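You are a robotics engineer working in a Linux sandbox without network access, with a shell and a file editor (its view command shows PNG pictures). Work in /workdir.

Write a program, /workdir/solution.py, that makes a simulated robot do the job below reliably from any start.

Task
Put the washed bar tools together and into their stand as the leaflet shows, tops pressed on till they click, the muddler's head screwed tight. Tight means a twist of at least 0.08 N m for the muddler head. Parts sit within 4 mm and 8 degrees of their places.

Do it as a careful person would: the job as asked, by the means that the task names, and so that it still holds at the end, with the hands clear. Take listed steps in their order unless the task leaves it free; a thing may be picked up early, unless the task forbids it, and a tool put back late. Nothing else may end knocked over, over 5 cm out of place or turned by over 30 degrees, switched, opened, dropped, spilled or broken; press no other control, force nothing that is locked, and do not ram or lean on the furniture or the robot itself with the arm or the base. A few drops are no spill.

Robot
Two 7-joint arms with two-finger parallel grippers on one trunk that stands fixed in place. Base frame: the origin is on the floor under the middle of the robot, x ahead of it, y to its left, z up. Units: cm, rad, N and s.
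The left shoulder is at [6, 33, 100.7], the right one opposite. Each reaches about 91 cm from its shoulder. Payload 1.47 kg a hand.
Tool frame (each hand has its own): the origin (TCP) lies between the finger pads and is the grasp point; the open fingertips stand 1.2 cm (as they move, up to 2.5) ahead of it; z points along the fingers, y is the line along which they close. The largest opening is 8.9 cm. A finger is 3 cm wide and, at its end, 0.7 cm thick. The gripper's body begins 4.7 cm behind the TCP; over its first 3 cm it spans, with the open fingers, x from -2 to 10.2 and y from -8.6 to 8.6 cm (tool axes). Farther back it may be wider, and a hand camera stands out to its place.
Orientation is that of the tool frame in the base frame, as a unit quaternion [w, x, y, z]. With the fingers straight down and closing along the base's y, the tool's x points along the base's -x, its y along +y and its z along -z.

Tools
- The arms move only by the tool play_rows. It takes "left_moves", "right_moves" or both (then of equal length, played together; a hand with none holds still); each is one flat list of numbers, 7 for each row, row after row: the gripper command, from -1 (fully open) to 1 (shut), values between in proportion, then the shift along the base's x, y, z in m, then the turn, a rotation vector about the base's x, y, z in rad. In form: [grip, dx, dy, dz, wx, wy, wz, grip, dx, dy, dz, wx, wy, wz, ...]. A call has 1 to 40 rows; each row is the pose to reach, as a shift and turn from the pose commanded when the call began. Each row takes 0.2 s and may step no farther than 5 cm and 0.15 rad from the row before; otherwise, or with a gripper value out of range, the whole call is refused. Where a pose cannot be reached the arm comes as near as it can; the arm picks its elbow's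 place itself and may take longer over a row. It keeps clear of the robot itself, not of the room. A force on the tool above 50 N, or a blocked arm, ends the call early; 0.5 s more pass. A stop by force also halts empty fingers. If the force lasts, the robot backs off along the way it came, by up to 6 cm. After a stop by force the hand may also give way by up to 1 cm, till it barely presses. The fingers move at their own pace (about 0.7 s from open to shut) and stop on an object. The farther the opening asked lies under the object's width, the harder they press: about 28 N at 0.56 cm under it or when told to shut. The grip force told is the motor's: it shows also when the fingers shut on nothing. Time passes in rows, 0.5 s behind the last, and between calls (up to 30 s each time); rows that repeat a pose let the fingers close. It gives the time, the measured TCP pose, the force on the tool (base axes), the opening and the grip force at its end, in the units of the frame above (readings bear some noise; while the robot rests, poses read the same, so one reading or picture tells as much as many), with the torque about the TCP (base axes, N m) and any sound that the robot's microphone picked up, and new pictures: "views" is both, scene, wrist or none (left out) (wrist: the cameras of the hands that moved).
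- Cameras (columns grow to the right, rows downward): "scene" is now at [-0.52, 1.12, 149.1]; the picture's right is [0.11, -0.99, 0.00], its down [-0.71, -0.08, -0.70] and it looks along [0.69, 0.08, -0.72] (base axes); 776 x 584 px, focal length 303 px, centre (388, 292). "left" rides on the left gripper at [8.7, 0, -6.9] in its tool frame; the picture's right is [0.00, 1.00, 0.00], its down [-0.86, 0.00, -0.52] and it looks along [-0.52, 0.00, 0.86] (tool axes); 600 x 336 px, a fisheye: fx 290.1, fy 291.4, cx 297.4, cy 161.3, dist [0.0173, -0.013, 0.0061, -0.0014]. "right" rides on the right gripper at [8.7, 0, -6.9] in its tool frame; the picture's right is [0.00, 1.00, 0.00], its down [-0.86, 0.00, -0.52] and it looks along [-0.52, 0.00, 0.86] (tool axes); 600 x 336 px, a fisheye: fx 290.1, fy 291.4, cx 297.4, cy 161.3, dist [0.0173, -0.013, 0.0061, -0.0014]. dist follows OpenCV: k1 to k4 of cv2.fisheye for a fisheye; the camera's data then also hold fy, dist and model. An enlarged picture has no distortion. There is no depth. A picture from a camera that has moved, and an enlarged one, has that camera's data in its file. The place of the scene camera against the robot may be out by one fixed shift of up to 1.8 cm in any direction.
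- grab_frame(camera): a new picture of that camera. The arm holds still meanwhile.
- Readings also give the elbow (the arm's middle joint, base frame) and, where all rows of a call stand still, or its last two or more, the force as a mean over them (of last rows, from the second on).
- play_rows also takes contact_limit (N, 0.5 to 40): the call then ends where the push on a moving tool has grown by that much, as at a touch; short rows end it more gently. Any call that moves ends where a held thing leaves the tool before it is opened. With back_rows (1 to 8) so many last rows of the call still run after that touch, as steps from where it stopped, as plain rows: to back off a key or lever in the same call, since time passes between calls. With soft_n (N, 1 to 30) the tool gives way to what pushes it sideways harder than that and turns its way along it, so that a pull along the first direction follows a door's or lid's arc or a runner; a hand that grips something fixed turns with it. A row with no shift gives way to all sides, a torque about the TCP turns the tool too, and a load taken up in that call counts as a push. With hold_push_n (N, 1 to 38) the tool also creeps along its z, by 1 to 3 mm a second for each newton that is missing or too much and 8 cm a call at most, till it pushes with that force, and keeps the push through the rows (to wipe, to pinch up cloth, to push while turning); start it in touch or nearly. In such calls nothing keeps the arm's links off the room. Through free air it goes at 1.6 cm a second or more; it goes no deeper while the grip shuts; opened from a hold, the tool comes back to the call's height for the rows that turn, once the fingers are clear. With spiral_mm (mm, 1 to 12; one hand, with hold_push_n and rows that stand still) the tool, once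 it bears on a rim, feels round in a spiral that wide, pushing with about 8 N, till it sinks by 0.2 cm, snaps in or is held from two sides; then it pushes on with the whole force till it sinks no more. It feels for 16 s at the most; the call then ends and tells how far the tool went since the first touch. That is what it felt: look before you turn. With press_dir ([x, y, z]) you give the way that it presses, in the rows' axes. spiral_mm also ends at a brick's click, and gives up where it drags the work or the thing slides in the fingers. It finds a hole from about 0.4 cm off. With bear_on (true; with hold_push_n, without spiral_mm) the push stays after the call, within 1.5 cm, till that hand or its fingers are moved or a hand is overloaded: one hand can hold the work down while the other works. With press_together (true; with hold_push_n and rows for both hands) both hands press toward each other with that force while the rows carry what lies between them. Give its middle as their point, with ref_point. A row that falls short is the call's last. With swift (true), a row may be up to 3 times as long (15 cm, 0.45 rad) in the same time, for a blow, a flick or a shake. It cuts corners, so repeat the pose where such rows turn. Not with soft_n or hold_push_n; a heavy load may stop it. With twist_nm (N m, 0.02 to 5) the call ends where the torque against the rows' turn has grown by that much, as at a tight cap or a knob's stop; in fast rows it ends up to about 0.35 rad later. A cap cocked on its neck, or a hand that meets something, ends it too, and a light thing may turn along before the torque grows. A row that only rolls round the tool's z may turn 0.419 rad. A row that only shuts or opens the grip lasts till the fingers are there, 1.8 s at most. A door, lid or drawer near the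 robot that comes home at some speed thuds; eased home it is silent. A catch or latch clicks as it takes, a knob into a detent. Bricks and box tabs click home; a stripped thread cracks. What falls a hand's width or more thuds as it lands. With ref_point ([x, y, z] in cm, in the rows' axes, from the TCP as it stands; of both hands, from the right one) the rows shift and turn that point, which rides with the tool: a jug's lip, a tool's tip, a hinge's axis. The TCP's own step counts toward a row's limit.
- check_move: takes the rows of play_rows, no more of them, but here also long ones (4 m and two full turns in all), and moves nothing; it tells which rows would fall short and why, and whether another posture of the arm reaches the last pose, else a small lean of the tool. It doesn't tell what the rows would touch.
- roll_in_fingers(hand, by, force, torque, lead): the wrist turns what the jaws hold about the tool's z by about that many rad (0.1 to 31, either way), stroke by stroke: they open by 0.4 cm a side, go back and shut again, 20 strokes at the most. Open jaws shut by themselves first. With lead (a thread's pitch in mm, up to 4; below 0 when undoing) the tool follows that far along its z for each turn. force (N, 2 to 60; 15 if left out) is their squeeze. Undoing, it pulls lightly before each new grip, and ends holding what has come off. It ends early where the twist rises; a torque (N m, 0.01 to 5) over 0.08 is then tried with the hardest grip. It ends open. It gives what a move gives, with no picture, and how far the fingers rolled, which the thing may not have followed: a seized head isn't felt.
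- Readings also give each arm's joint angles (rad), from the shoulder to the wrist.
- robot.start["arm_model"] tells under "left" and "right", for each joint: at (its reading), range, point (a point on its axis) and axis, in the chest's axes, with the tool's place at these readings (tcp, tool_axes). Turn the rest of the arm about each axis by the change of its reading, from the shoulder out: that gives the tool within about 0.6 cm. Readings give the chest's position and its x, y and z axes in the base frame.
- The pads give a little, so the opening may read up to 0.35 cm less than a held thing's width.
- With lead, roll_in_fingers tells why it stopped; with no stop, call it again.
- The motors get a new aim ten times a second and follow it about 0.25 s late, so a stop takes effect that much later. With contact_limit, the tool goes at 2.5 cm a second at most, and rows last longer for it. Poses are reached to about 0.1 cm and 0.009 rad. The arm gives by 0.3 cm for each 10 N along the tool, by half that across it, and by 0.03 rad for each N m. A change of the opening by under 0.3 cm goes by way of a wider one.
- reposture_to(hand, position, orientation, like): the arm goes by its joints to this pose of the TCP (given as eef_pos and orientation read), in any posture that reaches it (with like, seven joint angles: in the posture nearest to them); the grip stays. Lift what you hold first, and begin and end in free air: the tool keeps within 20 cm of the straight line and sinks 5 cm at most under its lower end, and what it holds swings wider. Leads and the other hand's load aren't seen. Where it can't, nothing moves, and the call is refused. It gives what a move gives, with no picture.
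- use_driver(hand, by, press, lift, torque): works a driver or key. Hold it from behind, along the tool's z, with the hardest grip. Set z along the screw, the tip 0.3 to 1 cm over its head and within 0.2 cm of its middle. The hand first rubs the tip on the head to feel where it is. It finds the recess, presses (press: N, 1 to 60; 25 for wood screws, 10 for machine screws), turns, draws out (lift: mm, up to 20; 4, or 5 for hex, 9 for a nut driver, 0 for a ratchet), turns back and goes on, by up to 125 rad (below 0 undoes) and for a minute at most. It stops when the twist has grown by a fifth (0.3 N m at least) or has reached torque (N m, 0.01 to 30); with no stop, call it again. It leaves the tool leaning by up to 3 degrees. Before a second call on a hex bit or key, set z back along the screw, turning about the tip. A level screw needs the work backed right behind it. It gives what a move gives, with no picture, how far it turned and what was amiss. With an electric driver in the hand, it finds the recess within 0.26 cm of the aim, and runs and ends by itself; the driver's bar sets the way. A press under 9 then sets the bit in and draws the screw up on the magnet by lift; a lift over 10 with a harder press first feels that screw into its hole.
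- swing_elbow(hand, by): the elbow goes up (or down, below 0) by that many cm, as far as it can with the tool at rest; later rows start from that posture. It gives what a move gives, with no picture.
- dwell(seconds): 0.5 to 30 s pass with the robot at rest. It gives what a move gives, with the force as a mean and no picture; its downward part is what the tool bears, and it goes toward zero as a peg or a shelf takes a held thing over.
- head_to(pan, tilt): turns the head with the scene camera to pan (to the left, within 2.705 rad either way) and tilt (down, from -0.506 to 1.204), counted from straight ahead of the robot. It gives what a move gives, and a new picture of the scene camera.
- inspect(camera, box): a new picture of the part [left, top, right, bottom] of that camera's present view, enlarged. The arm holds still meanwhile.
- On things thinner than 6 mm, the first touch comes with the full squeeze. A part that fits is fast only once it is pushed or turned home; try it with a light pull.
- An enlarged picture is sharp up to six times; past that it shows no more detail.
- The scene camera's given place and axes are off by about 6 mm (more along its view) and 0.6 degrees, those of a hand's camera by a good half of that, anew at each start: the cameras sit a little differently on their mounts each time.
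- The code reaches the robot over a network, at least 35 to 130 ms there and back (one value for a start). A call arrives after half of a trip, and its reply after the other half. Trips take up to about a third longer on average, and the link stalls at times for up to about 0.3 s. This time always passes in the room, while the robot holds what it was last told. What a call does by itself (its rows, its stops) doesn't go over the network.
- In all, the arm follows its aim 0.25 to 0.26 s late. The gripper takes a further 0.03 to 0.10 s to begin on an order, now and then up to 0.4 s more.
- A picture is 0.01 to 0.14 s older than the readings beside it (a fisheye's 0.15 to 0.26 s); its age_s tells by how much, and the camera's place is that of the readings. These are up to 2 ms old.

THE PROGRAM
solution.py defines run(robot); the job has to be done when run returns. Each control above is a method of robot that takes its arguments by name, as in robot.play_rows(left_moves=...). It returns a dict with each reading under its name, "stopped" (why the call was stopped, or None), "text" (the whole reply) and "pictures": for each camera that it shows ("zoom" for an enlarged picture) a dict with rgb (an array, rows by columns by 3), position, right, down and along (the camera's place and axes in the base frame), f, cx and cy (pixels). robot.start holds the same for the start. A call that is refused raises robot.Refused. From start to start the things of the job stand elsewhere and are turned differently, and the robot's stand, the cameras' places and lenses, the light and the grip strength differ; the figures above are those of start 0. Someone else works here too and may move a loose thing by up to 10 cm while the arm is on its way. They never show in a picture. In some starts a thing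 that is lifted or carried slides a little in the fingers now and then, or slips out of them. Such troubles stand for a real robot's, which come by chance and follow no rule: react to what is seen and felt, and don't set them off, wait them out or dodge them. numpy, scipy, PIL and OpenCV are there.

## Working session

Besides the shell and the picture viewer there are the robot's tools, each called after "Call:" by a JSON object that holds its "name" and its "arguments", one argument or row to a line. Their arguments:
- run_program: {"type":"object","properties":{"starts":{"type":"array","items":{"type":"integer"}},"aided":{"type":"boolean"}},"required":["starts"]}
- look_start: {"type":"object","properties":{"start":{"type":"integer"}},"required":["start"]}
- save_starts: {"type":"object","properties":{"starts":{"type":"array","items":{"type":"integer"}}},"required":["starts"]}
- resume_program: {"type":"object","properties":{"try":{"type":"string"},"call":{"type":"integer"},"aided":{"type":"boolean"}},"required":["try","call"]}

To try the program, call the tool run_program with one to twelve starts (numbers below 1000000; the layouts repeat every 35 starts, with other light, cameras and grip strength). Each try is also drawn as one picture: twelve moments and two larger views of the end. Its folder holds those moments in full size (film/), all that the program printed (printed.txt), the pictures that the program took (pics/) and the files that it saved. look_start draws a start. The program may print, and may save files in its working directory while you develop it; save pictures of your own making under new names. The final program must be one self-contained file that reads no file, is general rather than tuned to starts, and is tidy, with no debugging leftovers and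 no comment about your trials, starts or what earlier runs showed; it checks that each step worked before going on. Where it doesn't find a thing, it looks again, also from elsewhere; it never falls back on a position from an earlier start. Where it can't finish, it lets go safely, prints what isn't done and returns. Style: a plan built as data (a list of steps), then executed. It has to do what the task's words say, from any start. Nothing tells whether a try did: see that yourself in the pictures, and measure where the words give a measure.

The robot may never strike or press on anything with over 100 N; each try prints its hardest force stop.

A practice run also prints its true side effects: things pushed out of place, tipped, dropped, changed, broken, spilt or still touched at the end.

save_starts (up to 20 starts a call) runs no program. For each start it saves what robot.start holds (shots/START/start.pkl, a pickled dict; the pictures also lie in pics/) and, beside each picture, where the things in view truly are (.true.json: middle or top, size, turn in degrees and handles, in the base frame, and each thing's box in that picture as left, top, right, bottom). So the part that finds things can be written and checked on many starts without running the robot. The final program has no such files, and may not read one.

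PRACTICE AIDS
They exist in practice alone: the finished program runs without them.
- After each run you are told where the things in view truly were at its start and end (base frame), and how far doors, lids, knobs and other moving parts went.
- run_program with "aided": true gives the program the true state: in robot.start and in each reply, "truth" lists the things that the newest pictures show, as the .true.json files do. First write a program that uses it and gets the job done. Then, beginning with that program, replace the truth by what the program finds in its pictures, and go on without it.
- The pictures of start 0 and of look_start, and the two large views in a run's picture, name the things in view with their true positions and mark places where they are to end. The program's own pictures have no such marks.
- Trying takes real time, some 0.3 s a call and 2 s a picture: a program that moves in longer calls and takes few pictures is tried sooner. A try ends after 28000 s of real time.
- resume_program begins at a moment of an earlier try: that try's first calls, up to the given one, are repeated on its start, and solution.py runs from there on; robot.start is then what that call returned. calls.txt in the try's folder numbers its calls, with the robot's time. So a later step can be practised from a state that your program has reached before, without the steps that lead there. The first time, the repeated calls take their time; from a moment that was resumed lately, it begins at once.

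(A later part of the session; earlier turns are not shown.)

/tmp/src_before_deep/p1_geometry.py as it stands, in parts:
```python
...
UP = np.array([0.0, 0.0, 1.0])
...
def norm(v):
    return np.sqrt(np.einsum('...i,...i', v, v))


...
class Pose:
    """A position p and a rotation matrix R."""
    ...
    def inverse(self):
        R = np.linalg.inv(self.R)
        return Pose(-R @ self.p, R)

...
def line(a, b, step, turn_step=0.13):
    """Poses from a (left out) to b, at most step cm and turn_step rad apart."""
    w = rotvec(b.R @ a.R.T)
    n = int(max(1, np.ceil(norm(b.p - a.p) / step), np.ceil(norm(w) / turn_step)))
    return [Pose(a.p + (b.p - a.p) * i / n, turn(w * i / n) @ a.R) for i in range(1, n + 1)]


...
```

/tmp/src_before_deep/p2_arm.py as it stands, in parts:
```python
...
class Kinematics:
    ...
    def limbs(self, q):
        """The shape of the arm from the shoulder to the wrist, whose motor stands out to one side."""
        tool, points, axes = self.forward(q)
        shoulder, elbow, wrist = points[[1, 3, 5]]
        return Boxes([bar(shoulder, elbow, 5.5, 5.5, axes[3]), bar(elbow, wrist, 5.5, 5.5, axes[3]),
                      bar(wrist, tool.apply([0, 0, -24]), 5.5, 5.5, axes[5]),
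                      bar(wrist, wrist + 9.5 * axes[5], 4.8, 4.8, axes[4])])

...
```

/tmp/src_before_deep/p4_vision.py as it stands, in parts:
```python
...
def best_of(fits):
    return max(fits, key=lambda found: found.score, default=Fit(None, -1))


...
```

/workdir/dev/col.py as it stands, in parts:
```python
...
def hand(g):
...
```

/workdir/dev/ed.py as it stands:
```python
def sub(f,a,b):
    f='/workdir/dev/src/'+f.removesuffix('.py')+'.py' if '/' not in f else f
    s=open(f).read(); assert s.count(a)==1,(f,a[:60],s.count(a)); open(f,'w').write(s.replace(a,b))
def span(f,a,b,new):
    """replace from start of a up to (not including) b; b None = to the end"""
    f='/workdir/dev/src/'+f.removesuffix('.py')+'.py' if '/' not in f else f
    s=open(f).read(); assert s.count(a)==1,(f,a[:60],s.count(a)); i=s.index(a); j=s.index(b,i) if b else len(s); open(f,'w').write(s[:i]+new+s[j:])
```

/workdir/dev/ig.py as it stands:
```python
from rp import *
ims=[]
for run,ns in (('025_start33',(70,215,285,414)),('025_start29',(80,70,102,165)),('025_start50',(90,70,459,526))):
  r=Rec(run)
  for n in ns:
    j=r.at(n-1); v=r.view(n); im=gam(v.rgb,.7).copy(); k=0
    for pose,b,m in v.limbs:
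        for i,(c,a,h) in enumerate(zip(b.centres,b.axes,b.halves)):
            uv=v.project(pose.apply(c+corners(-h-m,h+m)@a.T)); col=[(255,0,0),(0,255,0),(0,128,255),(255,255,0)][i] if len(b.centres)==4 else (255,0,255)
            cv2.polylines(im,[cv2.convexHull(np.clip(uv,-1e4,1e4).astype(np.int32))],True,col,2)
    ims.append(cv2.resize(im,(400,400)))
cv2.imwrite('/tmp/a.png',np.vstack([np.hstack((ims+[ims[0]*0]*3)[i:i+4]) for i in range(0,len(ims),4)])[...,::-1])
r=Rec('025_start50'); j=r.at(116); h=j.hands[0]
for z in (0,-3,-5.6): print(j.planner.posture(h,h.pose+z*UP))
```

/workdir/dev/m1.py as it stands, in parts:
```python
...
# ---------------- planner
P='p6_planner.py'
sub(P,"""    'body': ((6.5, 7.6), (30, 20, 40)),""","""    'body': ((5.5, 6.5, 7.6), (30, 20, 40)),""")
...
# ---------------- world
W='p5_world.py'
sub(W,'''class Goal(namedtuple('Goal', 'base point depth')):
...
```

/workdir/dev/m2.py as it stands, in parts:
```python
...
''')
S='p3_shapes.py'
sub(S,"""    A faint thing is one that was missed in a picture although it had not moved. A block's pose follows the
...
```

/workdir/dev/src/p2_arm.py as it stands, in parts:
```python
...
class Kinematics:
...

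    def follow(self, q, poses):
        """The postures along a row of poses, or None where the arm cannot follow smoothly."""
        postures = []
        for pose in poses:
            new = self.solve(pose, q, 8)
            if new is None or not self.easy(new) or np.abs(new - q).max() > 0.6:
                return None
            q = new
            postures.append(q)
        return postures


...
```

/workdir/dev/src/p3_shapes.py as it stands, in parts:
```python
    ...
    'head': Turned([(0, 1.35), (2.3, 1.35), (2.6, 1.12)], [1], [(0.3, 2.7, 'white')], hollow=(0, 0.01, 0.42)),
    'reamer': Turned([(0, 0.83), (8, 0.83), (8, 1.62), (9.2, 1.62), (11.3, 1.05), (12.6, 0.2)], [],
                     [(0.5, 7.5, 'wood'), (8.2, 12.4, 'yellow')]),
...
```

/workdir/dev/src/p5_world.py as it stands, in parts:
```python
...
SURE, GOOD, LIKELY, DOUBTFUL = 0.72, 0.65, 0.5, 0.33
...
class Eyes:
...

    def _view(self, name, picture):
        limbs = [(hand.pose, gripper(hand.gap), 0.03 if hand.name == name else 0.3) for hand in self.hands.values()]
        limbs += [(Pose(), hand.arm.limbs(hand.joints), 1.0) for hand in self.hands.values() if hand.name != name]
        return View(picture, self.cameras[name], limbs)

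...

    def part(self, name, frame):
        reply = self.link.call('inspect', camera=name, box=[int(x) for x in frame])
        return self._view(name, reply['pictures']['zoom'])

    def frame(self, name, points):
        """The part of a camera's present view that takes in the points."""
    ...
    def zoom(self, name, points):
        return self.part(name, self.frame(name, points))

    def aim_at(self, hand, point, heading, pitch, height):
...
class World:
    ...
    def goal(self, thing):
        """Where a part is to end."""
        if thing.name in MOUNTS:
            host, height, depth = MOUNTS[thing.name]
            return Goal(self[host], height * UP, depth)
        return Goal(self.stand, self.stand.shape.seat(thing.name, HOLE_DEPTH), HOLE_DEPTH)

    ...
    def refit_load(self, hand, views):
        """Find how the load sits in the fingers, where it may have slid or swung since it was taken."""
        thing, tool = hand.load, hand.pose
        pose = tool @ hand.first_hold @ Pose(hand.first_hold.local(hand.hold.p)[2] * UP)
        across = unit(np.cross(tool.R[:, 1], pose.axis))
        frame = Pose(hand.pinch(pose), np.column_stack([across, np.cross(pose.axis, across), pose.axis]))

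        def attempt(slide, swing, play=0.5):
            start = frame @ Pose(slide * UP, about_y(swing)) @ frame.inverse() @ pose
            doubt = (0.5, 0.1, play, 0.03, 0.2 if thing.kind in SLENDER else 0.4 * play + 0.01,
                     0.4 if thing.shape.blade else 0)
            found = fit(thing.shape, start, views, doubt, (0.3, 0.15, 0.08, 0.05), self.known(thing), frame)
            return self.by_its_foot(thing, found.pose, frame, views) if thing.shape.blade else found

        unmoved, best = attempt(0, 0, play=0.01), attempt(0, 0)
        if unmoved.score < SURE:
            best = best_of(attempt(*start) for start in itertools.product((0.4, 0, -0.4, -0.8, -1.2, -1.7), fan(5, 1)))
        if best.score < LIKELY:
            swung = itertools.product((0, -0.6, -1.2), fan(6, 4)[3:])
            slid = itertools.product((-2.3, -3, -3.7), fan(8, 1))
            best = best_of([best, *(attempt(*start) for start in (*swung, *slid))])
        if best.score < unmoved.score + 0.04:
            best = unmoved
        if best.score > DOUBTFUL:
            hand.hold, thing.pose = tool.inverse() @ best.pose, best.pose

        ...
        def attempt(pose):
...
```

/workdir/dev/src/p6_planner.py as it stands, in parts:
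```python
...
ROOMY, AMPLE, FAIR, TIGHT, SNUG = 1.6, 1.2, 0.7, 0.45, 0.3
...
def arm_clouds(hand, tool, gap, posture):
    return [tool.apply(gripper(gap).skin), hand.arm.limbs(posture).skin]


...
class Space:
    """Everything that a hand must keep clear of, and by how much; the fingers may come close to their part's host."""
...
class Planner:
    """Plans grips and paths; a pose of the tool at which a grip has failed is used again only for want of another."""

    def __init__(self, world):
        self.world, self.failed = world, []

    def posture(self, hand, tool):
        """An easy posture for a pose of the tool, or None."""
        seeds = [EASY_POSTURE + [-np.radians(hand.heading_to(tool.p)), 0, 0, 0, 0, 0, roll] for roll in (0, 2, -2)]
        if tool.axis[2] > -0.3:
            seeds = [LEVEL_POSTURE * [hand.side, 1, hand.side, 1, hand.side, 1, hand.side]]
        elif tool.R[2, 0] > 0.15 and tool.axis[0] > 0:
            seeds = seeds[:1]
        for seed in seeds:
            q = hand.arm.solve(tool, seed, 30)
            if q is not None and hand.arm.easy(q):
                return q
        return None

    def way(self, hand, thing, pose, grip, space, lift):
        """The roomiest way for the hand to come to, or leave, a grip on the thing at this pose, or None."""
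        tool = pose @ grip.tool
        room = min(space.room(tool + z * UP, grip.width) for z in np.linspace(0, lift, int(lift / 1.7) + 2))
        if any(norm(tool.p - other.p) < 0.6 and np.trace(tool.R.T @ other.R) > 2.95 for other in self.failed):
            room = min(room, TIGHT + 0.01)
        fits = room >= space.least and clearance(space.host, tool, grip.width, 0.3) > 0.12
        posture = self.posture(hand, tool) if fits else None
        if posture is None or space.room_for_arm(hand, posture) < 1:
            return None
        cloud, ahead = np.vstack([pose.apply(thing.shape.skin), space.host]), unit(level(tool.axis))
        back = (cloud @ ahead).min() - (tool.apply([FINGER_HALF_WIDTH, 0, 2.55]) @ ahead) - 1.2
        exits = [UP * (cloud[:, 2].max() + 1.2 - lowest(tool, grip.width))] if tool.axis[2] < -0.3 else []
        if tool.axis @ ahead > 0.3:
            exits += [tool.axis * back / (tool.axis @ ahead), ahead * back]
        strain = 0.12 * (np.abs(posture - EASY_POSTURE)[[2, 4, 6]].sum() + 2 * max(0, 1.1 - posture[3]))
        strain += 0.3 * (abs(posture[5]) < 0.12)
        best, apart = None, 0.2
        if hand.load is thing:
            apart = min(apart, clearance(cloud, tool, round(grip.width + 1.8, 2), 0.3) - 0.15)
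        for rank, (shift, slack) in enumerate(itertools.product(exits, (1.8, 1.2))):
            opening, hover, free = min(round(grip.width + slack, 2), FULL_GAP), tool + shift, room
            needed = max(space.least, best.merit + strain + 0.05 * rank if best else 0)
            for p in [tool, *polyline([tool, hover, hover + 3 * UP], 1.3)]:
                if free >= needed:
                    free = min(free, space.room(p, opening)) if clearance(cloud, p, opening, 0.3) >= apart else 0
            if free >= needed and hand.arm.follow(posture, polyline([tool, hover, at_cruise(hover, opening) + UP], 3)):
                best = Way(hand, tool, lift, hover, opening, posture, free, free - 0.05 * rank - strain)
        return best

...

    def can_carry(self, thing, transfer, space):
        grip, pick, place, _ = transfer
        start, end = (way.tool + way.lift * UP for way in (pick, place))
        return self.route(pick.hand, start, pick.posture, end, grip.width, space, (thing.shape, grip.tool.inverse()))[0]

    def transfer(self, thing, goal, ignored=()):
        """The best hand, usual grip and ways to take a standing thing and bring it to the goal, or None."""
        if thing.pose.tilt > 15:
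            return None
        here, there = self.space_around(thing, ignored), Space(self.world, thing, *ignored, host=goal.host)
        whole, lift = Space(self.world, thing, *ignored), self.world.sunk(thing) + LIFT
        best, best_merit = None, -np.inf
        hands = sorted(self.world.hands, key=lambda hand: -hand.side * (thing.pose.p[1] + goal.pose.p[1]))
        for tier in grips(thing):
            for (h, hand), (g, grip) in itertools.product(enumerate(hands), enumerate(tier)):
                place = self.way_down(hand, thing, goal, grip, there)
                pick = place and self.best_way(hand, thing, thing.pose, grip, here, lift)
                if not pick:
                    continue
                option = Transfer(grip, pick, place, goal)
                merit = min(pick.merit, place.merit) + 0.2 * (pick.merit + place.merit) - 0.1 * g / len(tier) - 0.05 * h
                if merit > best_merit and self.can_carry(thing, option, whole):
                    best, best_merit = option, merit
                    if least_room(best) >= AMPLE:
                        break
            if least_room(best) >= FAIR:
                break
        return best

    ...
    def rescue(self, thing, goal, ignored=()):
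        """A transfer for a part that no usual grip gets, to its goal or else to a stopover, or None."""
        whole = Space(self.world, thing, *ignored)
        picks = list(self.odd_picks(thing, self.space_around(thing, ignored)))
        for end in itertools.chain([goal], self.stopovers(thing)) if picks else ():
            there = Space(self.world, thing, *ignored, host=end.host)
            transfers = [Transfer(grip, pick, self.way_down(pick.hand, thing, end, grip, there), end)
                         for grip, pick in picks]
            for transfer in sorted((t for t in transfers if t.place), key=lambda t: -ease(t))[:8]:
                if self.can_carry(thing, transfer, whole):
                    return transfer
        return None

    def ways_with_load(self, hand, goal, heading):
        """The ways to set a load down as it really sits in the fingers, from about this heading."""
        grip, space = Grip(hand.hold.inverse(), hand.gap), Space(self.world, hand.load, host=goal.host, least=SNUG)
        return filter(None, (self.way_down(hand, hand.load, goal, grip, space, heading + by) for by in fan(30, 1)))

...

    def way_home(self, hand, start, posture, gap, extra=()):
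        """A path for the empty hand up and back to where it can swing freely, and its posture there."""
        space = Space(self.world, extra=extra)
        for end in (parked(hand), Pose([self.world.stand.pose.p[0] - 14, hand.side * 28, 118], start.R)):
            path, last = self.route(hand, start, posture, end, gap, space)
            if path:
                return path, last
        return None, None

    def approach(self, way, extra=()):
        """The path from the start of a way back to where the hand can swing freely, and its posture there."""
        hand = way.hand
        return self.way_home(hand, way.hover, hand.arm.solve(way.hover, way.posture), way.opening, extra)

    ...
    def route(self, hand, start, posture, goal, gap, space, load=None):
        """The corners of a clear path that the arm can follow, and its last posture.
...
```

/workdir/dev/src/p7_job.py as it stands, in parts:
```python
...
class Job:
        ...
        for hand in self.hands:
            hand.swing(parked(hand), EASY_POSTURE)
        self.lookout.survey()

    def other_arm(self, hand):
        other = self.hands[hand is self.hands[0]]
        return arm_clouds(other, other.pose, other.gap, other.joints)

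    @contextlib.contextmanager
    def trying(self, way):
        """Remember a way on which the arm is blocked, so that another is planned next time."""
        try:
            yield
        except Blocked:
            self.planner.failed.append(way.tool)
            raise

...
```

View /tmp/a.png

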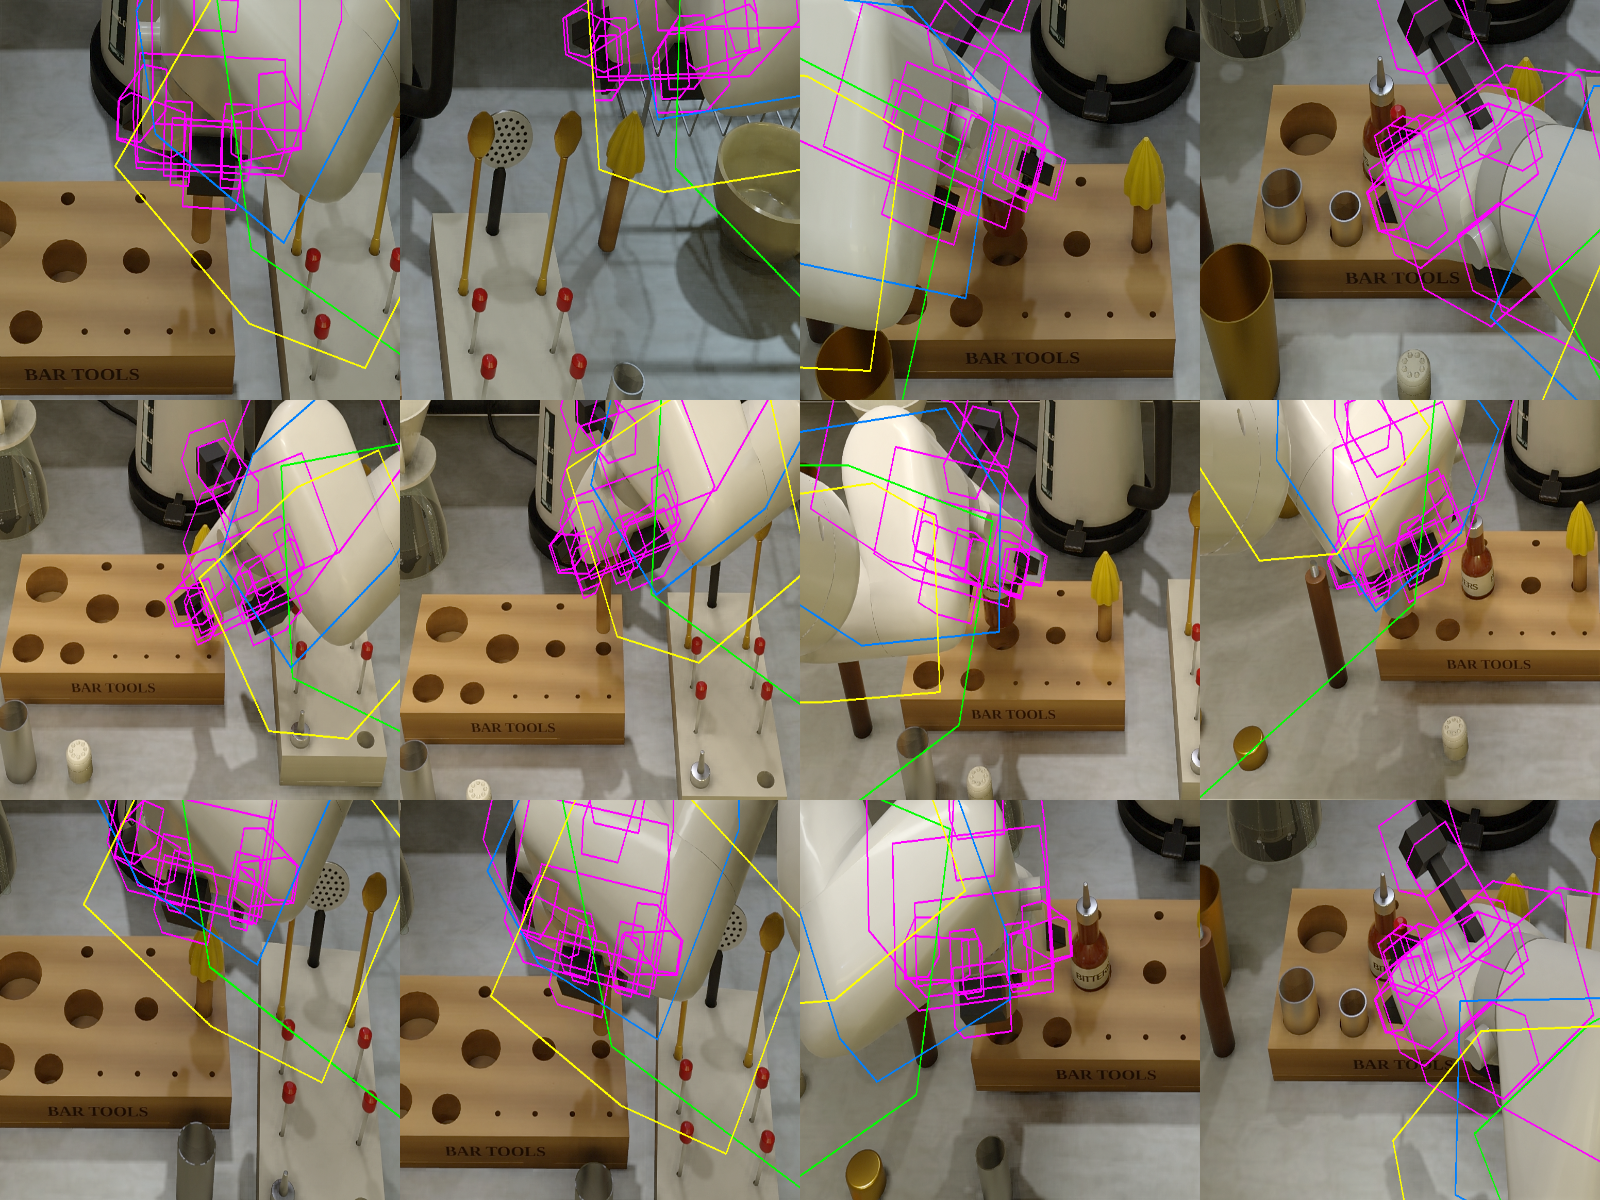

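```bash
cd /workdir/dev; sed -i 's/for pose,b,m in v.limbs:/for pose,b,m in v.limbs:\n        m=-.7 if m==1 else m/' ig.py; python3 ig.py; sleep 100; grep -v "^   [a-qs-z]" /tmp/d0.txt | cut -c1-200
```

```text
[ 0.485  0.071 -0.015  2.425 -0.061 -0.054  0.058]
[ 0.519  0.147 -0.044  2.441 -0.028 -0.146  0.032]
[ 0.52   0.22  -0.041  2.446 -0.011 -0.223  0.02 ]
   reamer [ 41.9 -47.3  80. ] left p64 h-51 r1.6 left p64 h-47 r1.2 [ 56.3 -20.3  80.8]
   reamer [ 41.9 -47.3  80. ] left p64 h-36 r1.6 left p64 h-47 r1.2 [ 56.3 -20.3  80.8]
   reamer [ 41.9 -47.3  80. ] right p30 h-22 r1.6 right p30 h14 r1.6 [ 56.3 -20.3  80.8]
20 [56. -8.] 10s !there is no clear way to the reamer; !there is no clear way to the reamer; aside large thimble -7,16; !all done
   reamer [ 66.8 -45.6  80. ] right p64 h3 r1.3 right p64 h-2 r1.4 [ 61.3 -20.5  80.8]
21 [61. -8.] 9s aside large thimble -13,4; !all done
   reamer [ 79.3 -39.   80. ] right p30 h-5 r1.6 right p30 h12 r1.6 [ 66.1 -20.5  80.8]
22 [66. -8.] 11s aside large thimble -13,5; !all done
   reamer [ 57.6 -23.   80. ] right p64 h-4 r1.6 right p64 h11 r1.0 [ 71.2 -20.4  80.8]
23 [71. -8.] 9s !all done
   reamer [ 44.7 -41.   80. ] left p64 h-17 r1.6 left p64 h-29 r1.6 [ 56.2 -15.5  80.8]
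   reamer [ 44.7 -41.   80. ] right p30 h-12 r1.6 right p30 h19 r1.6 [ 56.2 -15.5  80.8]
24 [56. -3.] 14s aside handle 8,-39; !there is no clear way to the reamer; !all done
   reamer [ 55.5 -38.4  80. ] right p30 h-6 r1.6 right p30 h18 r1.6 [ 61.2 -15.4  80.8]
25 [61. -3.] 10s !all done
   reamer [ 53.4 -36.7  80. ] right p64 h-4 r1.5 right p64 h-14 r1.6 [ 66.  -15.3  80.8]
26 [66. -3.] 7s !all done
   reamer [ 52.9 -11.5  80. ] right p64 h25 r1.6 right p64 h15 r1.6 [ 71.2 -15.4  80.8]
27 [71. -3.] 8s !all done
   reamer [43.4  4.6 80. ] right p64 h45 r1.6 right p64 h9 r1.6 [ 56.2 -10.4  80.8]
28 [56.  2.] 8s !all done
   reamer [62.9 36.4 80. ] left p64 h63 r1.6 left p64 h-38 r1.2 [ 61.2 -10.4  80.8]
29 [61.  2.] 9s !all done
   reamer [ 69.4 -35.8  80. ] right p30 h-3 r1.6 right p30 h21 r1.6 [ 66.2 -10.4  80.8]
30 [66.  2.] 8s !all done
   reamer [ 82.8 -29.3  80. ] right p30 h3 r1.6 right p30 h19 r1.6 [ 71.2 -10.4  80.8]
31 [71.  2.] 7s !all done
   reamer [ 68.4 -23.8  80. ] right p30 h8 r1.6 right p30 h29 r1.6 [56.2 -5.4 80.8]
32 [56.  7.] 9s !all done
   reamer [ 54.9 -29.7  80. ] right p64 h19 r1.2 right p64 h-11 r1.4 [ 51.2 -30.2  80. ]
   reamer [ 51.1 -30.2  80. ] right p64 h-10 r1.6 right p64 h12 r1.5 [61.2 -5.4 80.8]
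33 [61.  7.] 11s aside reamer -9,-37; !all done
   reamer [ 63.7 -32.3  80. ] right p64 h-14 r1.6 right p64 h-5 r1.6 [66.1 -5.3 80.8]
34 [66.  7.] 9s !all done
   reamer [56.5 -3.1 80. ] right p64 h31 r1.6 right p64 h-7 r1.6 [71.2 -5.3 80.8]
35 [71.  7.] 9s aside bottle -13,19; !all done
body 5.5 30 0 x 16 | bottle 3.6 40 0 x 13 | bottle 3.6 48 0 x 2 | bottle 3.6 56 0 x 1 | cap 0.5 25 0 x 16 | handle 7.8 30 0 x 16 | head 0.5 22 0 x 12 | head 0.5 30 0 x 2 | head 0.5 38 0 x 2 | julep 3.
```

View /tmp/a.png

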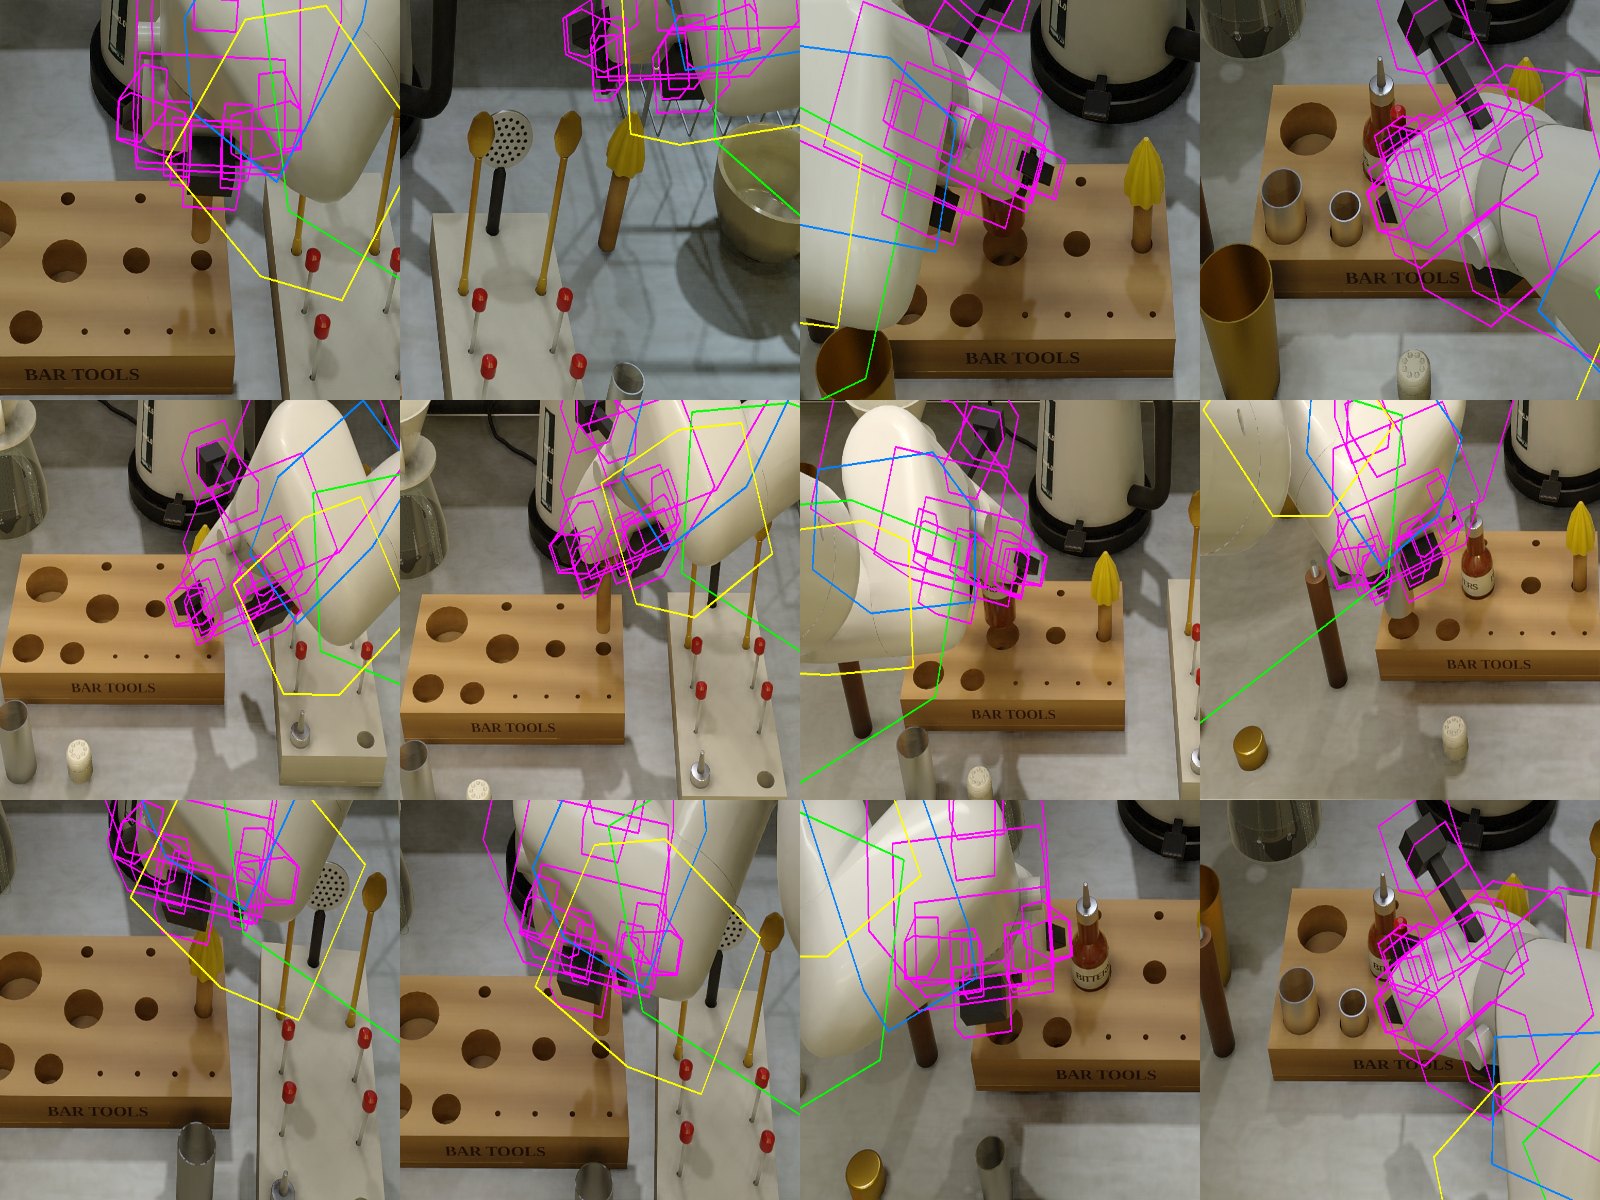

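```bash
cd /workdir/dev; cat held.py | head -50; cat h1.py hs.py; grep -n "other_arm" src/*.py *.py
```

```text
# recorded in-hand cases: held.py builds held.pkl; cases() restores them
from rp import *
import sv,json,re
def hooked(run):
    R=Rec(run)
    if not R.file: return
    first={}
    for n in R.pics():
        e=R.log[n-1]
        if e['name']=='inspect' and e['args']['camera']!='scene' and n<len(R.log) and R.log[n]['name']=='inspect':
            h=e['args']['camera']; l=e['snap']['hands'][h][0]
            if l:
                k=n-1
                while R.log[k-1]['snap']['hands'][h][0]==l: k-=1
                yield dict(run=run,n=n,hand=h,name=l,hook=True,first=R.log[k]['snap']['hands'][h][1],nth=first.setdefault(k,[]).append(n) or len(first[k]))
def plain(run):
    d='/workdir/runs/'+run; w,wide,halves,above,close,C=sv.survey_views(run)
    F=sorted({f[:-4] for f in os.listdir(d+'/pics') if f.endswith('png')},key=lambda f:int(f.split('_')[0])); hand=None; cur=None
    for a,b in zip(F[20:],F[21:]):
        if 'zoom' not in a: hand=a.split('_')[1]; cur=None; continue
        pa,pb=(json.load(open(f'{d}/pics/{f}.json')) for f in (a,b))
        if pa['position'][2]>140 or pb['position'][2]<140 or int(b.split('_')[0])-int(a.split('_')[0])!=1: continue
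        u,_,vt=np.linalg.svd(np.column_stack([pa['right'],pa['down'],pa['along']])); tool=Pose(pa['position'],u@vt)@sv.ON.inverse()
        if cur and norm(tool.p-cur[2].p)<2.2:
            cur[3]+=1; yield dict(cur[1],pics=(a,b),tool=(tool.p,tool.R),nth=cur[3]); continue
        for name in ('stirrer 2','julep','stirrer 1'):
            t=w[name]; nom=w.goal(t).pose+5.6*UP; corner=tool.apply([-1.5,0,2.5])
            if abs(tool.local(nom.p)[1])<.35 and norm(level(corner-nom.p))<1.2 and min(abs(corner[2]-nom.p[2]-h) for h in ((9.4,8) if name!='julep' else (3.8,)))<.3:
                hold=tool.inverse()@nom
                c=dict(run=run,n=a,hand=hand,name=name,hook=False,first=(hold.p,hold.R),stand=(w.stand.pose.p,w.stand.pose.R),mounts={k:(c.mount.p,c.mount.R) for k,c in C.items()},pics=(a,b),tool=(tool.p,tool.R),nth=1)
                cur=[name,c,tool,1]; yield c
_R={}
def restore(c):
    run=c['run'] if c['hook'] else '020_start50'
    if run not in _R: _R.clear(); _R[run]=Rec(run)
    R=_R[run]
    if c['hook']:
        j=R.at(c['n']); views=[R.view(c['n']),R.view(c['n']+1)]; w=j.world; h=j.hands[c['hand']=='right']
        T=[t for v in views for t in v.truth or [] if h.load.kind.split()[-1] in t['name']]
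        c['true']=min(T,key=lambda t:norm(np.array(t['centre'])-h.load.middle),default=None)
    else:
        j=R.at(445); w=j.world; j.link.readings=dict(j.link.readings); h=j.hands[c['hand']=='right']; tool=Pose(*c['tool'])
        for t in w.things.values(): t.pose=None
        w.stand.pose=Pose(*c['stand']); w.rack.pose=Pose([0,0,0])
        for n in ('body','top','cap','stirrer 2','julep'):
            if n==c['name']: break
            w[n].pose=w.goal(w[n]).pose
        for k,m in c['mounts'].items(): j.eyes.cameras[k].mount=Pose(*m)
        x,y,z,q=Rotation.from_matrix(tool.R).as_quat(); post=j.planner.posture(h,tool)
        j.link.readings.update({h.name+'_eef_pos':tool.p,h.name+'_orientation':[q,x,y,z],h.name+'_joint angles':post if post is not None else h.joints,h.name+'_finger_gap':1.1 if c['name']=='julep' else .5})
from held import *
C=[c for k in '01' for c in pickle.load(open('held%s.pkl'%k,'rb'))]
blade=sys.argv[2]=='b'
C=[c for c in C if (c['name'].split()[0] in('julep','stirrer'))==blade]
n=len(C)//2; C=C[:n] if sys.argv[1]=='0' else C[n:]
for c in C:
    j,h,views=restore(c); t=h.load; old=t.pose; t0=time.time(); o=j.world.known(t)
    j.world.refit_load(h,views); new=t.pose; top=t.shape.blade.origin[2]*UP if blade else t.shape.length*UP
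    F=Pose(R=np.column_stack([unit(np.cross(h.pose.R[:,1],old.axis)),h.pose.R[:,1],old.axis]))
    f=lambda v:'[%5.2f %5.2f %5.2f]'%tuple(v)
    print('%-11s %-4s %-9s %d %s foot%s top%s spin %4.0f like %s -> %s'%(c['run'],str(c['n'])[:4],c['name'],c['nth'],h.name[0],f(F.local(new.p-old.p)),f(F.local(new.apply(top)-old.apply(top))),wrapped(new.yaw-old.yaw),*[' '.join('%.2f'%likeness(t.shape,p,[v],o) for v in views) for p in (old,new)]),
      c['true'] and 'T%s %3.0f'%(f(t.middle-c['true']['centre']),wrapped(new.yaw-c['true']['yaw']-90,180)) or '','%.0fs'%(time.time()-t0),flush=True)
import re,sys,numpy as np
def rd(f):
    out=[]
    for l in open(f):
        m=re.search(r'foot\[(.*?)\] top\[(.*?)\] spin +(\S+) like (\S+) (\S+) -> (\S+) (\S+)',l); T=re.search(r'T\[(.*?)\]',l)
        out.append((l.rstrip(),np.array(m[1].split(),float),np.array(m[2].split(),float),float(m[3]),np.array([m[6],m[7]],float),T and np.array(T[1].split(),float)))
    return out
A,B=rd(sys.argv[1]),rd(sys.argv[2]); thr=float(sys.argv[3]) if len(sys.argv)>3 else .5
for X in (A,B): print('like',np.mean([x[4] for x in X],0).round(3),'foot rms',np.sqrt(np.mean([x[1]**2 for x in X],0)).round(3),'T rms',np.sqrt(np.mean([x[5]**2 for x in X if x[5] is not None and abs(x[5]).max()<3],0)).round(3))
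for a,b in zip(A,B):
    if b[4][0]<thr or abs(b[1]).max()>.2+.1*(thr<.4) or abs(b[3])>3.5 and thr>.4 or abs(a[1]-b[1]).max()>.15: print(b[0][:140],'| was',a[1],a[4])
src/p7_job.py:239:    def other_arm(self, hand):
src/p7_job.py:255:        path, posture = self.planner.approach(way, self.other_arm(hand))
src/p7_job.py:301:            path, _ = self.planner.way_home(hand, hand.aim, hand.joints, hand.gap, self.other_arm(hand))
a2.py:7:space=Space(j.world,extra=j.other_arm(hand))
dry.py:26:    h=way.hand; path,_=j.planner.approach(way,j.other_arm(h))
m2.py:239:            path, _ = self.planner.way_home(hand, hand.aim, hand.joints, hand.gap, self.other_arm(hand))
```

```bash
cd /workdir/dev; sed -n 50,70p held.py; cat > _e.py <<'EOF'
from ed import *
sub('p5_world','''    def _view(self, name, picture):
''','''    def _view(self, name, picture, margin=1.0):
''')
sub('p5_world',"""        limbs += [(Pose(), hand.arm.limbs(hand.joints), 1.0) for hand in self.hands.values() if hand.name != name]
""","""        limbs += [(Pose(), hand.arm.limbs(hand.joints), margin) for hand in self.hands.values() if hand.name != name]
""")
sub('p5_world',"def part(self, name, frame):","def part(self, name, frame, margin=1.0):")
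sub('p5_world',"reply['pictures']['zoom'])","reply['pictures']['zoom'], margin)")
sub('p5_world',"""        return self.part(name, self.frame(name, points))
""","""        \"\"\"A close-up of the points; it looks closely past the arms, which are slimmer than their boxes.\"\"\"
        return self.part(name, self.frame(name, points), margin=-0.7)
""")
sub('p5_world',"""            best = best_of([best, *(attempt(*start) for start in (*swung, *slid))])
""","""            far = best_of(attempt(*start) for start in (*swung, *slid))
            best = far if far.score > LIKELY else best
""")
# sway
sub('p2_arm',"    def follow(self, q, poses):",'''    def sways(self, q):
        """Whether the arm does not come to rest in a posture, as both its shoulder and its wrist stand straight."""
        return abs(q[1]) < 0.15 and abs(q[5]) < 0.12

    def follow(self, q, poses):''')
sub('p6_planner',"""        if any(norm(tool.p - other.p) < 0.6 and np.trace(tool.R.T @ other.R) > 2.95 for other in self.failed):
            room = min(room, TIGHT + 0.01)
""","")
sub('p6_planner',"""            return None
        cloud, ahead =""","""            return None
        if self.is_last_resort(hand, tool, posture, lift):
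            room = min(room, TIGHT + 0.01)
        cloud, ahead =""")
sub('p6_planner',"    def way(self, hand",'''    def is_last_resort(self, hand, tool, posture, lift):
        """Whether a grip has failed at this pose of the tool before, or the arm would sway there."""
        postures = hand.arm.follow(posture, line(tool, tool + lift * UP, 3)) or []
        return (any(map(hand.arm.sways, [posture, *postures]))
                or any(norm(tool.p - other.p) < 0.6 and np.trace(tool.R.T @ other.R) > 2.95 for other in self.failed))

    def way(self, hand''')
sub('p6_planner','''"""Plans grips and paths; a pose of the tool at which a grip has failed is used again only for want of another."""''','''"""Plans grips and paths, and remembers the poses of the tool at which grips have failed."""''')
# approach check
span('p7_job',"    def other_arm(self","    @contextlib.contextmanager","")
sub('p7_job',"self.planner.approach(way, self.other_arm(hand))","self.planner.approach(way)")
sub('p7_job',"hand.gap, self.other_arm(hand))","hand.gap)")
sub('p6_planner','''    def way_home(self, hand, start, posture, gap, extra=()):
        """A path for the empty hand up and back to where it can swing freely, and its posture there."""
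        space = Space(self.world, extra=extra)
''','''    def way_home(self, hand, start, posture, gap, other_arm=None):
        """A path for the empty hand up and back to where it can swing freely, and its posture there."""
        other = self.world.hands[hand is self.world.hands[0]]
        space = Space(self.world, extra=other_arm or arm_clouds(other, other.pose, other.gap, other.joints))
''')
sub('p6_planner',"def approach(self, way, extra=()):","def approach(self, way, other_arm=None):")
sub('p6_planner',"way.opening, extra)","way.opening, other_arm)")
span('p6_planner',"    def can_carry(","    def transfer(",'''    def has_paths(self, thing, transfer, space):
        """Whether the hand can get to the thing, and on with it to the goal."""
        grip, pick, place, _ = transfer
        start, end = (way.tool + way.lift * UP for way in (pick, place))
        load = thing.shape, grip.tool.inverse()
        return self.approach(pick)[0] and self.route(pick.hand, start, pick.posture, end, grip.width, space, load)[0]

''')
sub('p6_planner',"self.can_carry(thing, option","self.has_paths(thing, option")
sub('p6_planner',"self.can_carry(thing, transfer","self.has_paths(thing, transfer")
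sub('p3_shapes',"(11.3, 1.05), (12.6, 0.2)], [],","(11.3, 1.05), (12.6, 0.2)], [5],")
sub('/workdir/dev/dry.py',"approach(way,j.other_arm(h))","approach(way)")
EOF
python3 _e.py; export OMP_NUM_THREADS=1; sed -i 's/^C=\[c for k in/Eyes._view.__defaults__=(-.7,)\nC=[c for k in/' h1.py; time (for k in 0 1; do (python3 h1.py $k b > /tmp/hb$k.txt; python3 h1.py $k n > /tmp/hn$k.txt) & done; wait); cat /tmp/hb[01].txt > /tmp/hb_v3.txt; cat /tmp/hn[01].txt > /tmp/hn_v3.txt; python3 hs.py /tmp/hb_new.txt /tmp/hb_v3.txt .39 | cut -c1-200; python3 hs.py /tmp/hn_new.txt /tmp/hn_v3.txt .39 | cut -c1-200
```

```text
        j.link.readings.update({h.name+'_eef_pos':tool.p,h.name+'_orientation':[q,x,y,z],h.name+'_joint angles':post if post is not None else h.joints,h.name+'_finger_gap':1.1 if c['name']=='julep' else .5})
        views=[j.eyes._view(k,sv.pic('/workdir/runs/'+c['run'],f)) for k,f in zip((h.name,'scene'),c['pics'])]
        for v,f in zip(views,c['pics']): v.n=f.split('_')[0]
        h.load=w[c['name']]; c['true']=None; w.stand.anchor=w.stand.pose; h.load.pose=tool@Pose(*c['first']); w.follow_block(w.stand,views[0])
    h.hold=Pose(*c['first']); h.load.pose=h.pose@h.hold
    if not c['hook']: h.take(h.load)
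    h.first_hold=h.hold
    b=min((w.stand,w.rack),key=lambda b:b.shape.solid.distance(b.pose.local(h.load.pose.p[None]))[0]); register(views[1],b,w.known(b))
    return j,h,views
if __name__=='__main__':
    out=[]
    if sys.argv[1]=='0':
        for d in sorted(glob.glob('/workdir/runs/02[01]*'))+['/015_start16','/019_start10','/019_start17','/013_start5','/013_start9']:
            try: out+=list(hooked(d.split('/')[-1]))
            except Exception as e: print(d,e)
        for d in sorted(glob.glob('/workdir/runs/022*')):
            try: out+=list(plain(d.split('/')[-1]))
            except Exception as e: print(d,e)
    else:
        for d in sorted(glob.glob('/workdir/runs/024*')): out+=list(plain(d.split('/')[-1]))
    pickle.dump(out,open('held%s.pkl'%sys.argv[1],'wb'))
like [0.718 0.823] foot rms [0.078 0.052 0.102] T rms [0.063 0.06  0.035]
like [0.72  0.843] foot rms [0.091 0.05  0.103] T rms [0.064 0.06  0.036]
021_start50 316  julep     1 r foot[ 0.02 -0.03 -0.54] top[-0.01 -0.03 -0.54] spin    3 like 0.27 0.29 -> 0.83 0.84 T[ 0.02 -0.01  0.02]   0 | was [ 0.02 -0.03 -0.54] [0.83 0.84]
024_start30 222_ julep     2 r foot[ 0.09  0.07  0.26] top[-0.25  0.13  0.25] spin    1 like 0.29 0.45 -> 0.21 0.67  1s | was [-0.18  0.2   0.28] [0.39 0.82]
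024_start55 264_ stirrer 1 1 r foot[-0.37  0.04  0.00] top[-0.04 -0.02 -0.00] spin    0 like 0.50 0.93 -> 0.65 0.86  0s | was [-0.07  0.   -0.  ] [0.37 0.94]
024_start60 338_ julep     1 r foot[ 0.07 -0.05 -0.58] top[ 0.05 -0.07 -0.58] spin   -2 like 0.02 0.22 -> 0.83 0.84  1s | was [ 0.07 -0.05 -0.58] [0.83 0.84]
024_start64 220_ stirrer 2 1 r foot[-0.30  0.04 -0.25] top[ 0.06  0.06 -0.25] spin   -0 like 0.41 0.82 -> 0.66 0.88  1s | was [-0.02  0.07 -0.14] [0.64 0.93]
like [0.735 0.756] foot rms [0.091 0.066 0.122] T rms [0.071 0.069 0.11 ]
like [0.73  0.769] foot rms [0.104 0.067 0.131] T rms [0.071 0.068 0.121]
021_start50 70   body      1 l foot[-0.08 -0.02 -0.67] top[ 0.22 -0.03 -0.67] spin    0 like 0.16 0.57 -> 0.81 0.90 T[ 0.15  0.00  0.04]   7 | was [-0.08 -0.02 -0.67] [0.81 0.9 ]
021_start50 416  reamer    1 r foot[ 0.05 -0.09  0.00] top[ 0.04  0.01  0.00] spin    0 like 0.22 0.93 -> 0.28 0.91 T[ 0.03  0.02  0.03] -37 | was [ 0.05 -0.08  0.  ] [0.34 0.87]
021_start50 505  pourer    1 r foot[-0.10 -0.01 -0.31] top[-0.02 -0.01 -0.31] spin    0 like 0.30 0.36 -> 0.80 0.80  1s | was [-0.1  -0.02 -0.29] [0.81 0.63]
021_start50 727  small thimble 1 l foot[-0.10  0.05 -0.47] top[-0.19 -0.07 -0.48] spin    0 like 0.58 0.00 -> 0.84 0.00 T[ 0.10  0.12 -0.30] | was [-0.1   0.05 -0.47] [0.84 0.  ]
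021_start72 200  reamer    1 r foot[-0.01 -0.04 -0.00] top[-0.06  0.02 -0.00] spin   -0 like 0.25 0.92 -> 0.31 0.91 T[ 0.10  0.03  0.04]  13 | was [-0.02 -0.06  0.01] [0.41 0.98]
021_start72 300  reamer    1 r foot[-0.01 -0.09  0.00] top[-0.07  0.01  0.00] spin   -0 like 0.21 0.82 -> 0.29 0.87 T[ 0.08  0.06  0.03]  13 | was [-0.01 -0.09  0.  ] [0.29 0.94]
021_start74 200  reamer    1 r foot[ 0.63 -0.18  0.66] top[-0.45  0.14  0.61] spin   -0 like 0.27 0.81 -> 0.38 0.94 T[-0.17  0.10  0.62] -10 | was [-0.01  0.04  0.2 ] [0.35 0.64]
021_start74 295  reamer    1 r foot[ 0.02 -0.10  0.00] top[ 0.01 -0.00  0.00] spin   -0 like 0.17 0.86 -> 0.30 0.87 T[-0.05 -0.02 -0.03] -10 | was [ 0.01 -0.1   0.16] [0.4  0.93]
021_start74 392  pourer    1 r foot[-0.55 -0.02  0.06] top[-0.04 -0.05  0.03] spin    0 like 0.27 0.04 -> 0.67 0.55  1s | was [-0.55 -0.02  0.06] [0.67 0.55]
021_start74 397  pourer    2 r foot[-0.54 -0.03  0.06] top[-0.00  0.02  0.02] spin   -0 like 0.29 0.06 -> 0.66 0.49  1s | was [-0.54 -0.03  0.06] [0.66 0.49]
021_start75 265  reamer    1 r foot[ 0.08  0.14  0.00] top[ 0.05 -0.13  0.00] spin    0 like 0.21 0.66 -> 0.26 0.83 T[ 0.03  0.00  0.04] -62 | was [0.08 0.14 0.  ] [0.4  0.95]
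021_start76 269  reamer    1 r foot[ 0.08 -0.04  0.00] top[ 0.03  0.00  0.00] spin   -0 like 0.22 0.84 -> 0.29 0.83 T[ 0.08  0.05  0.03]  79 | was [ 0.08 -0.04  0.  ] [0.32 0.87]
021_start78 270  reamer    1 r foot[ 0.05 -0.00  0.00] top[ 0.02  0.01  0.00] spin    0 like 0.31 0.81 -> 0.32 0.79 T[-0.00  0.02  0.02] -65 | was [ 0.05 -0.01  0.  ] [0.36 0.85]
021_start80 266  reamer    1 r foot[ 0.03  0.05 -0.00] top[-0.01  0.04 -0.00] spin    0 like 0.27 0.83 -> 0.32 0.84 T[ 0.06 -0.01  0.18]  27 | was [ 0.05  0.05 -0.09] [0.44 0.91]
021_start86 568  small thimble 1 l foot[-0.05 -0.04 -1.05] top[-0.09 -0.03 -1.05] spin    0 like 0.47 0.00 -> 0.96 0.00 T[-0.02 -0.00 -1.08] | was [-0.05 -0.04 -1.05] [0.96 0.  ]
real	1m5.188s
user	2m2.158s
sys	0m1.825s
```

```bash
cd /workdir/dev; cat > _e.py <<'EOF'
from ed import *
sub('p3_shapes',"(11.3, 1.05), (12.6, 0.2)], [5],","(11.3, 1.05), (12.6, 0.2)], [],")
EOF
python3 _e.py; cat fall2.py; cat fall3.py | head -30; ls /workdir/runs/024_start33/ /workdir/runs/024_start33/film | head -30
```

```text
from fall import *
F=[x for f in sorted(glob.glob('falls*.pkl')) for x in pickle.load(open(f,'rb'))]
if __name__=='__main__':
    only=pickle.load(open('stuck.pkl','rb')) if len(ARG)>1 else range(len(F))
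    for i in list(only)[int(ARG[0])::2]:
        seed,name,st=F[i]; j=restore(st); t=j.world[name]; t0=time.time(); goal=j.world.goal(t)
        ign=[x for x in j.world.known(t) if x.name in LOOSE and x.on_counter()]
        r=j.planner.rescue(t,goal,ign)
        print(i,name.replace(' ','_'),'NONE' if not r else 'goal' if r.goal is goal else 'stop','%.0f'%(time.time()-t0),(t.middle-j.world.stand.pose.p).round(1),round(bearing(t.pose.axis)),flush=True)
from fall2 import *
def plot(j,t,label,tools=(),n=250,half=20):
    im=np.full((n,n,3),235,np.uint8); c=t.middle; P=lambda p:np.c_[n/2-(p[:,1]-c[1])*n/2/half,n/2-(p[:,0]-c[0])*n/2/half].round().astype(np.int32)
    e=P(np.array([[j.world.stand.pose.p[0]-24,-99,0],[j.world.stand.pose.p[0]-24,99,0]])); cv2.line(im,tuple(map(int,e[0])),tuple(map(int,e[1])),(0,0,0))
    for o in j.world.known(t): cv2.fillConvexPoly(im,cv2.convexHull(P(o.cloud())),(215,170,120) if o.name=='stand' else (200,200,190) if o.name=='rack' else (90,160,90) if o.name in LOOSE and o.on_counter() else (90,90,90))
    for u in P(t.cloud()): cv2.circle(im,tuple(map(int,u)),1,(255,0,0) if t.on_counter() else (255,0,255),-1)
    for tool,gap in tools:
        for u in P(tool.apply(gripper(gap).skin[gripper(gap).skin[:,2]>-8])): cv2.circle(im,tuple(map(int,u)),0,(0,0,255),-1)
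    cv2.putText(im,label,(2,12),0,.42,(0,0,0)); im[0]=im[:,0]=0; return im
def sheet(ims,k=6):
    while len(ims)%k: ims.append(0*ims[0])
    save(np.vstack([np.hstack(ims[i:i+k]) for i in range(0,len(ims),k)]))
if __name__=='__main__':
    S=sorted(int(l.split()[0]) for f in ('/tmp/f0.txt','/tmp/f1.txt') for l in open(f) if 'NONE' in l); pickle.dump(S,open('stuck.pkl','wb')); print(len(F),len(S))
    ims=[]
    for i in S:
        seed,name,st=F[i]; j=restore(st); t=j.world[name]
        ims.append(plot(j,t,'%d %s x%d'%(i,name,t.middle[0]),n=170,half=17))
    sheet(ims,8)
/workdir/runs/024_start33/:
calls.txt
film
film.png
pics
printed.txt
solution.py

/workdir/runs/024_start33/film:
00_0s.png
01_41s.png
02_113s.png
03_189s.png
04_310s.png
05_453s.png
06_700s.png
07_917s.png
08_1131s.png
09_1393s.png
10_1627s.png
11_1985s.png
```

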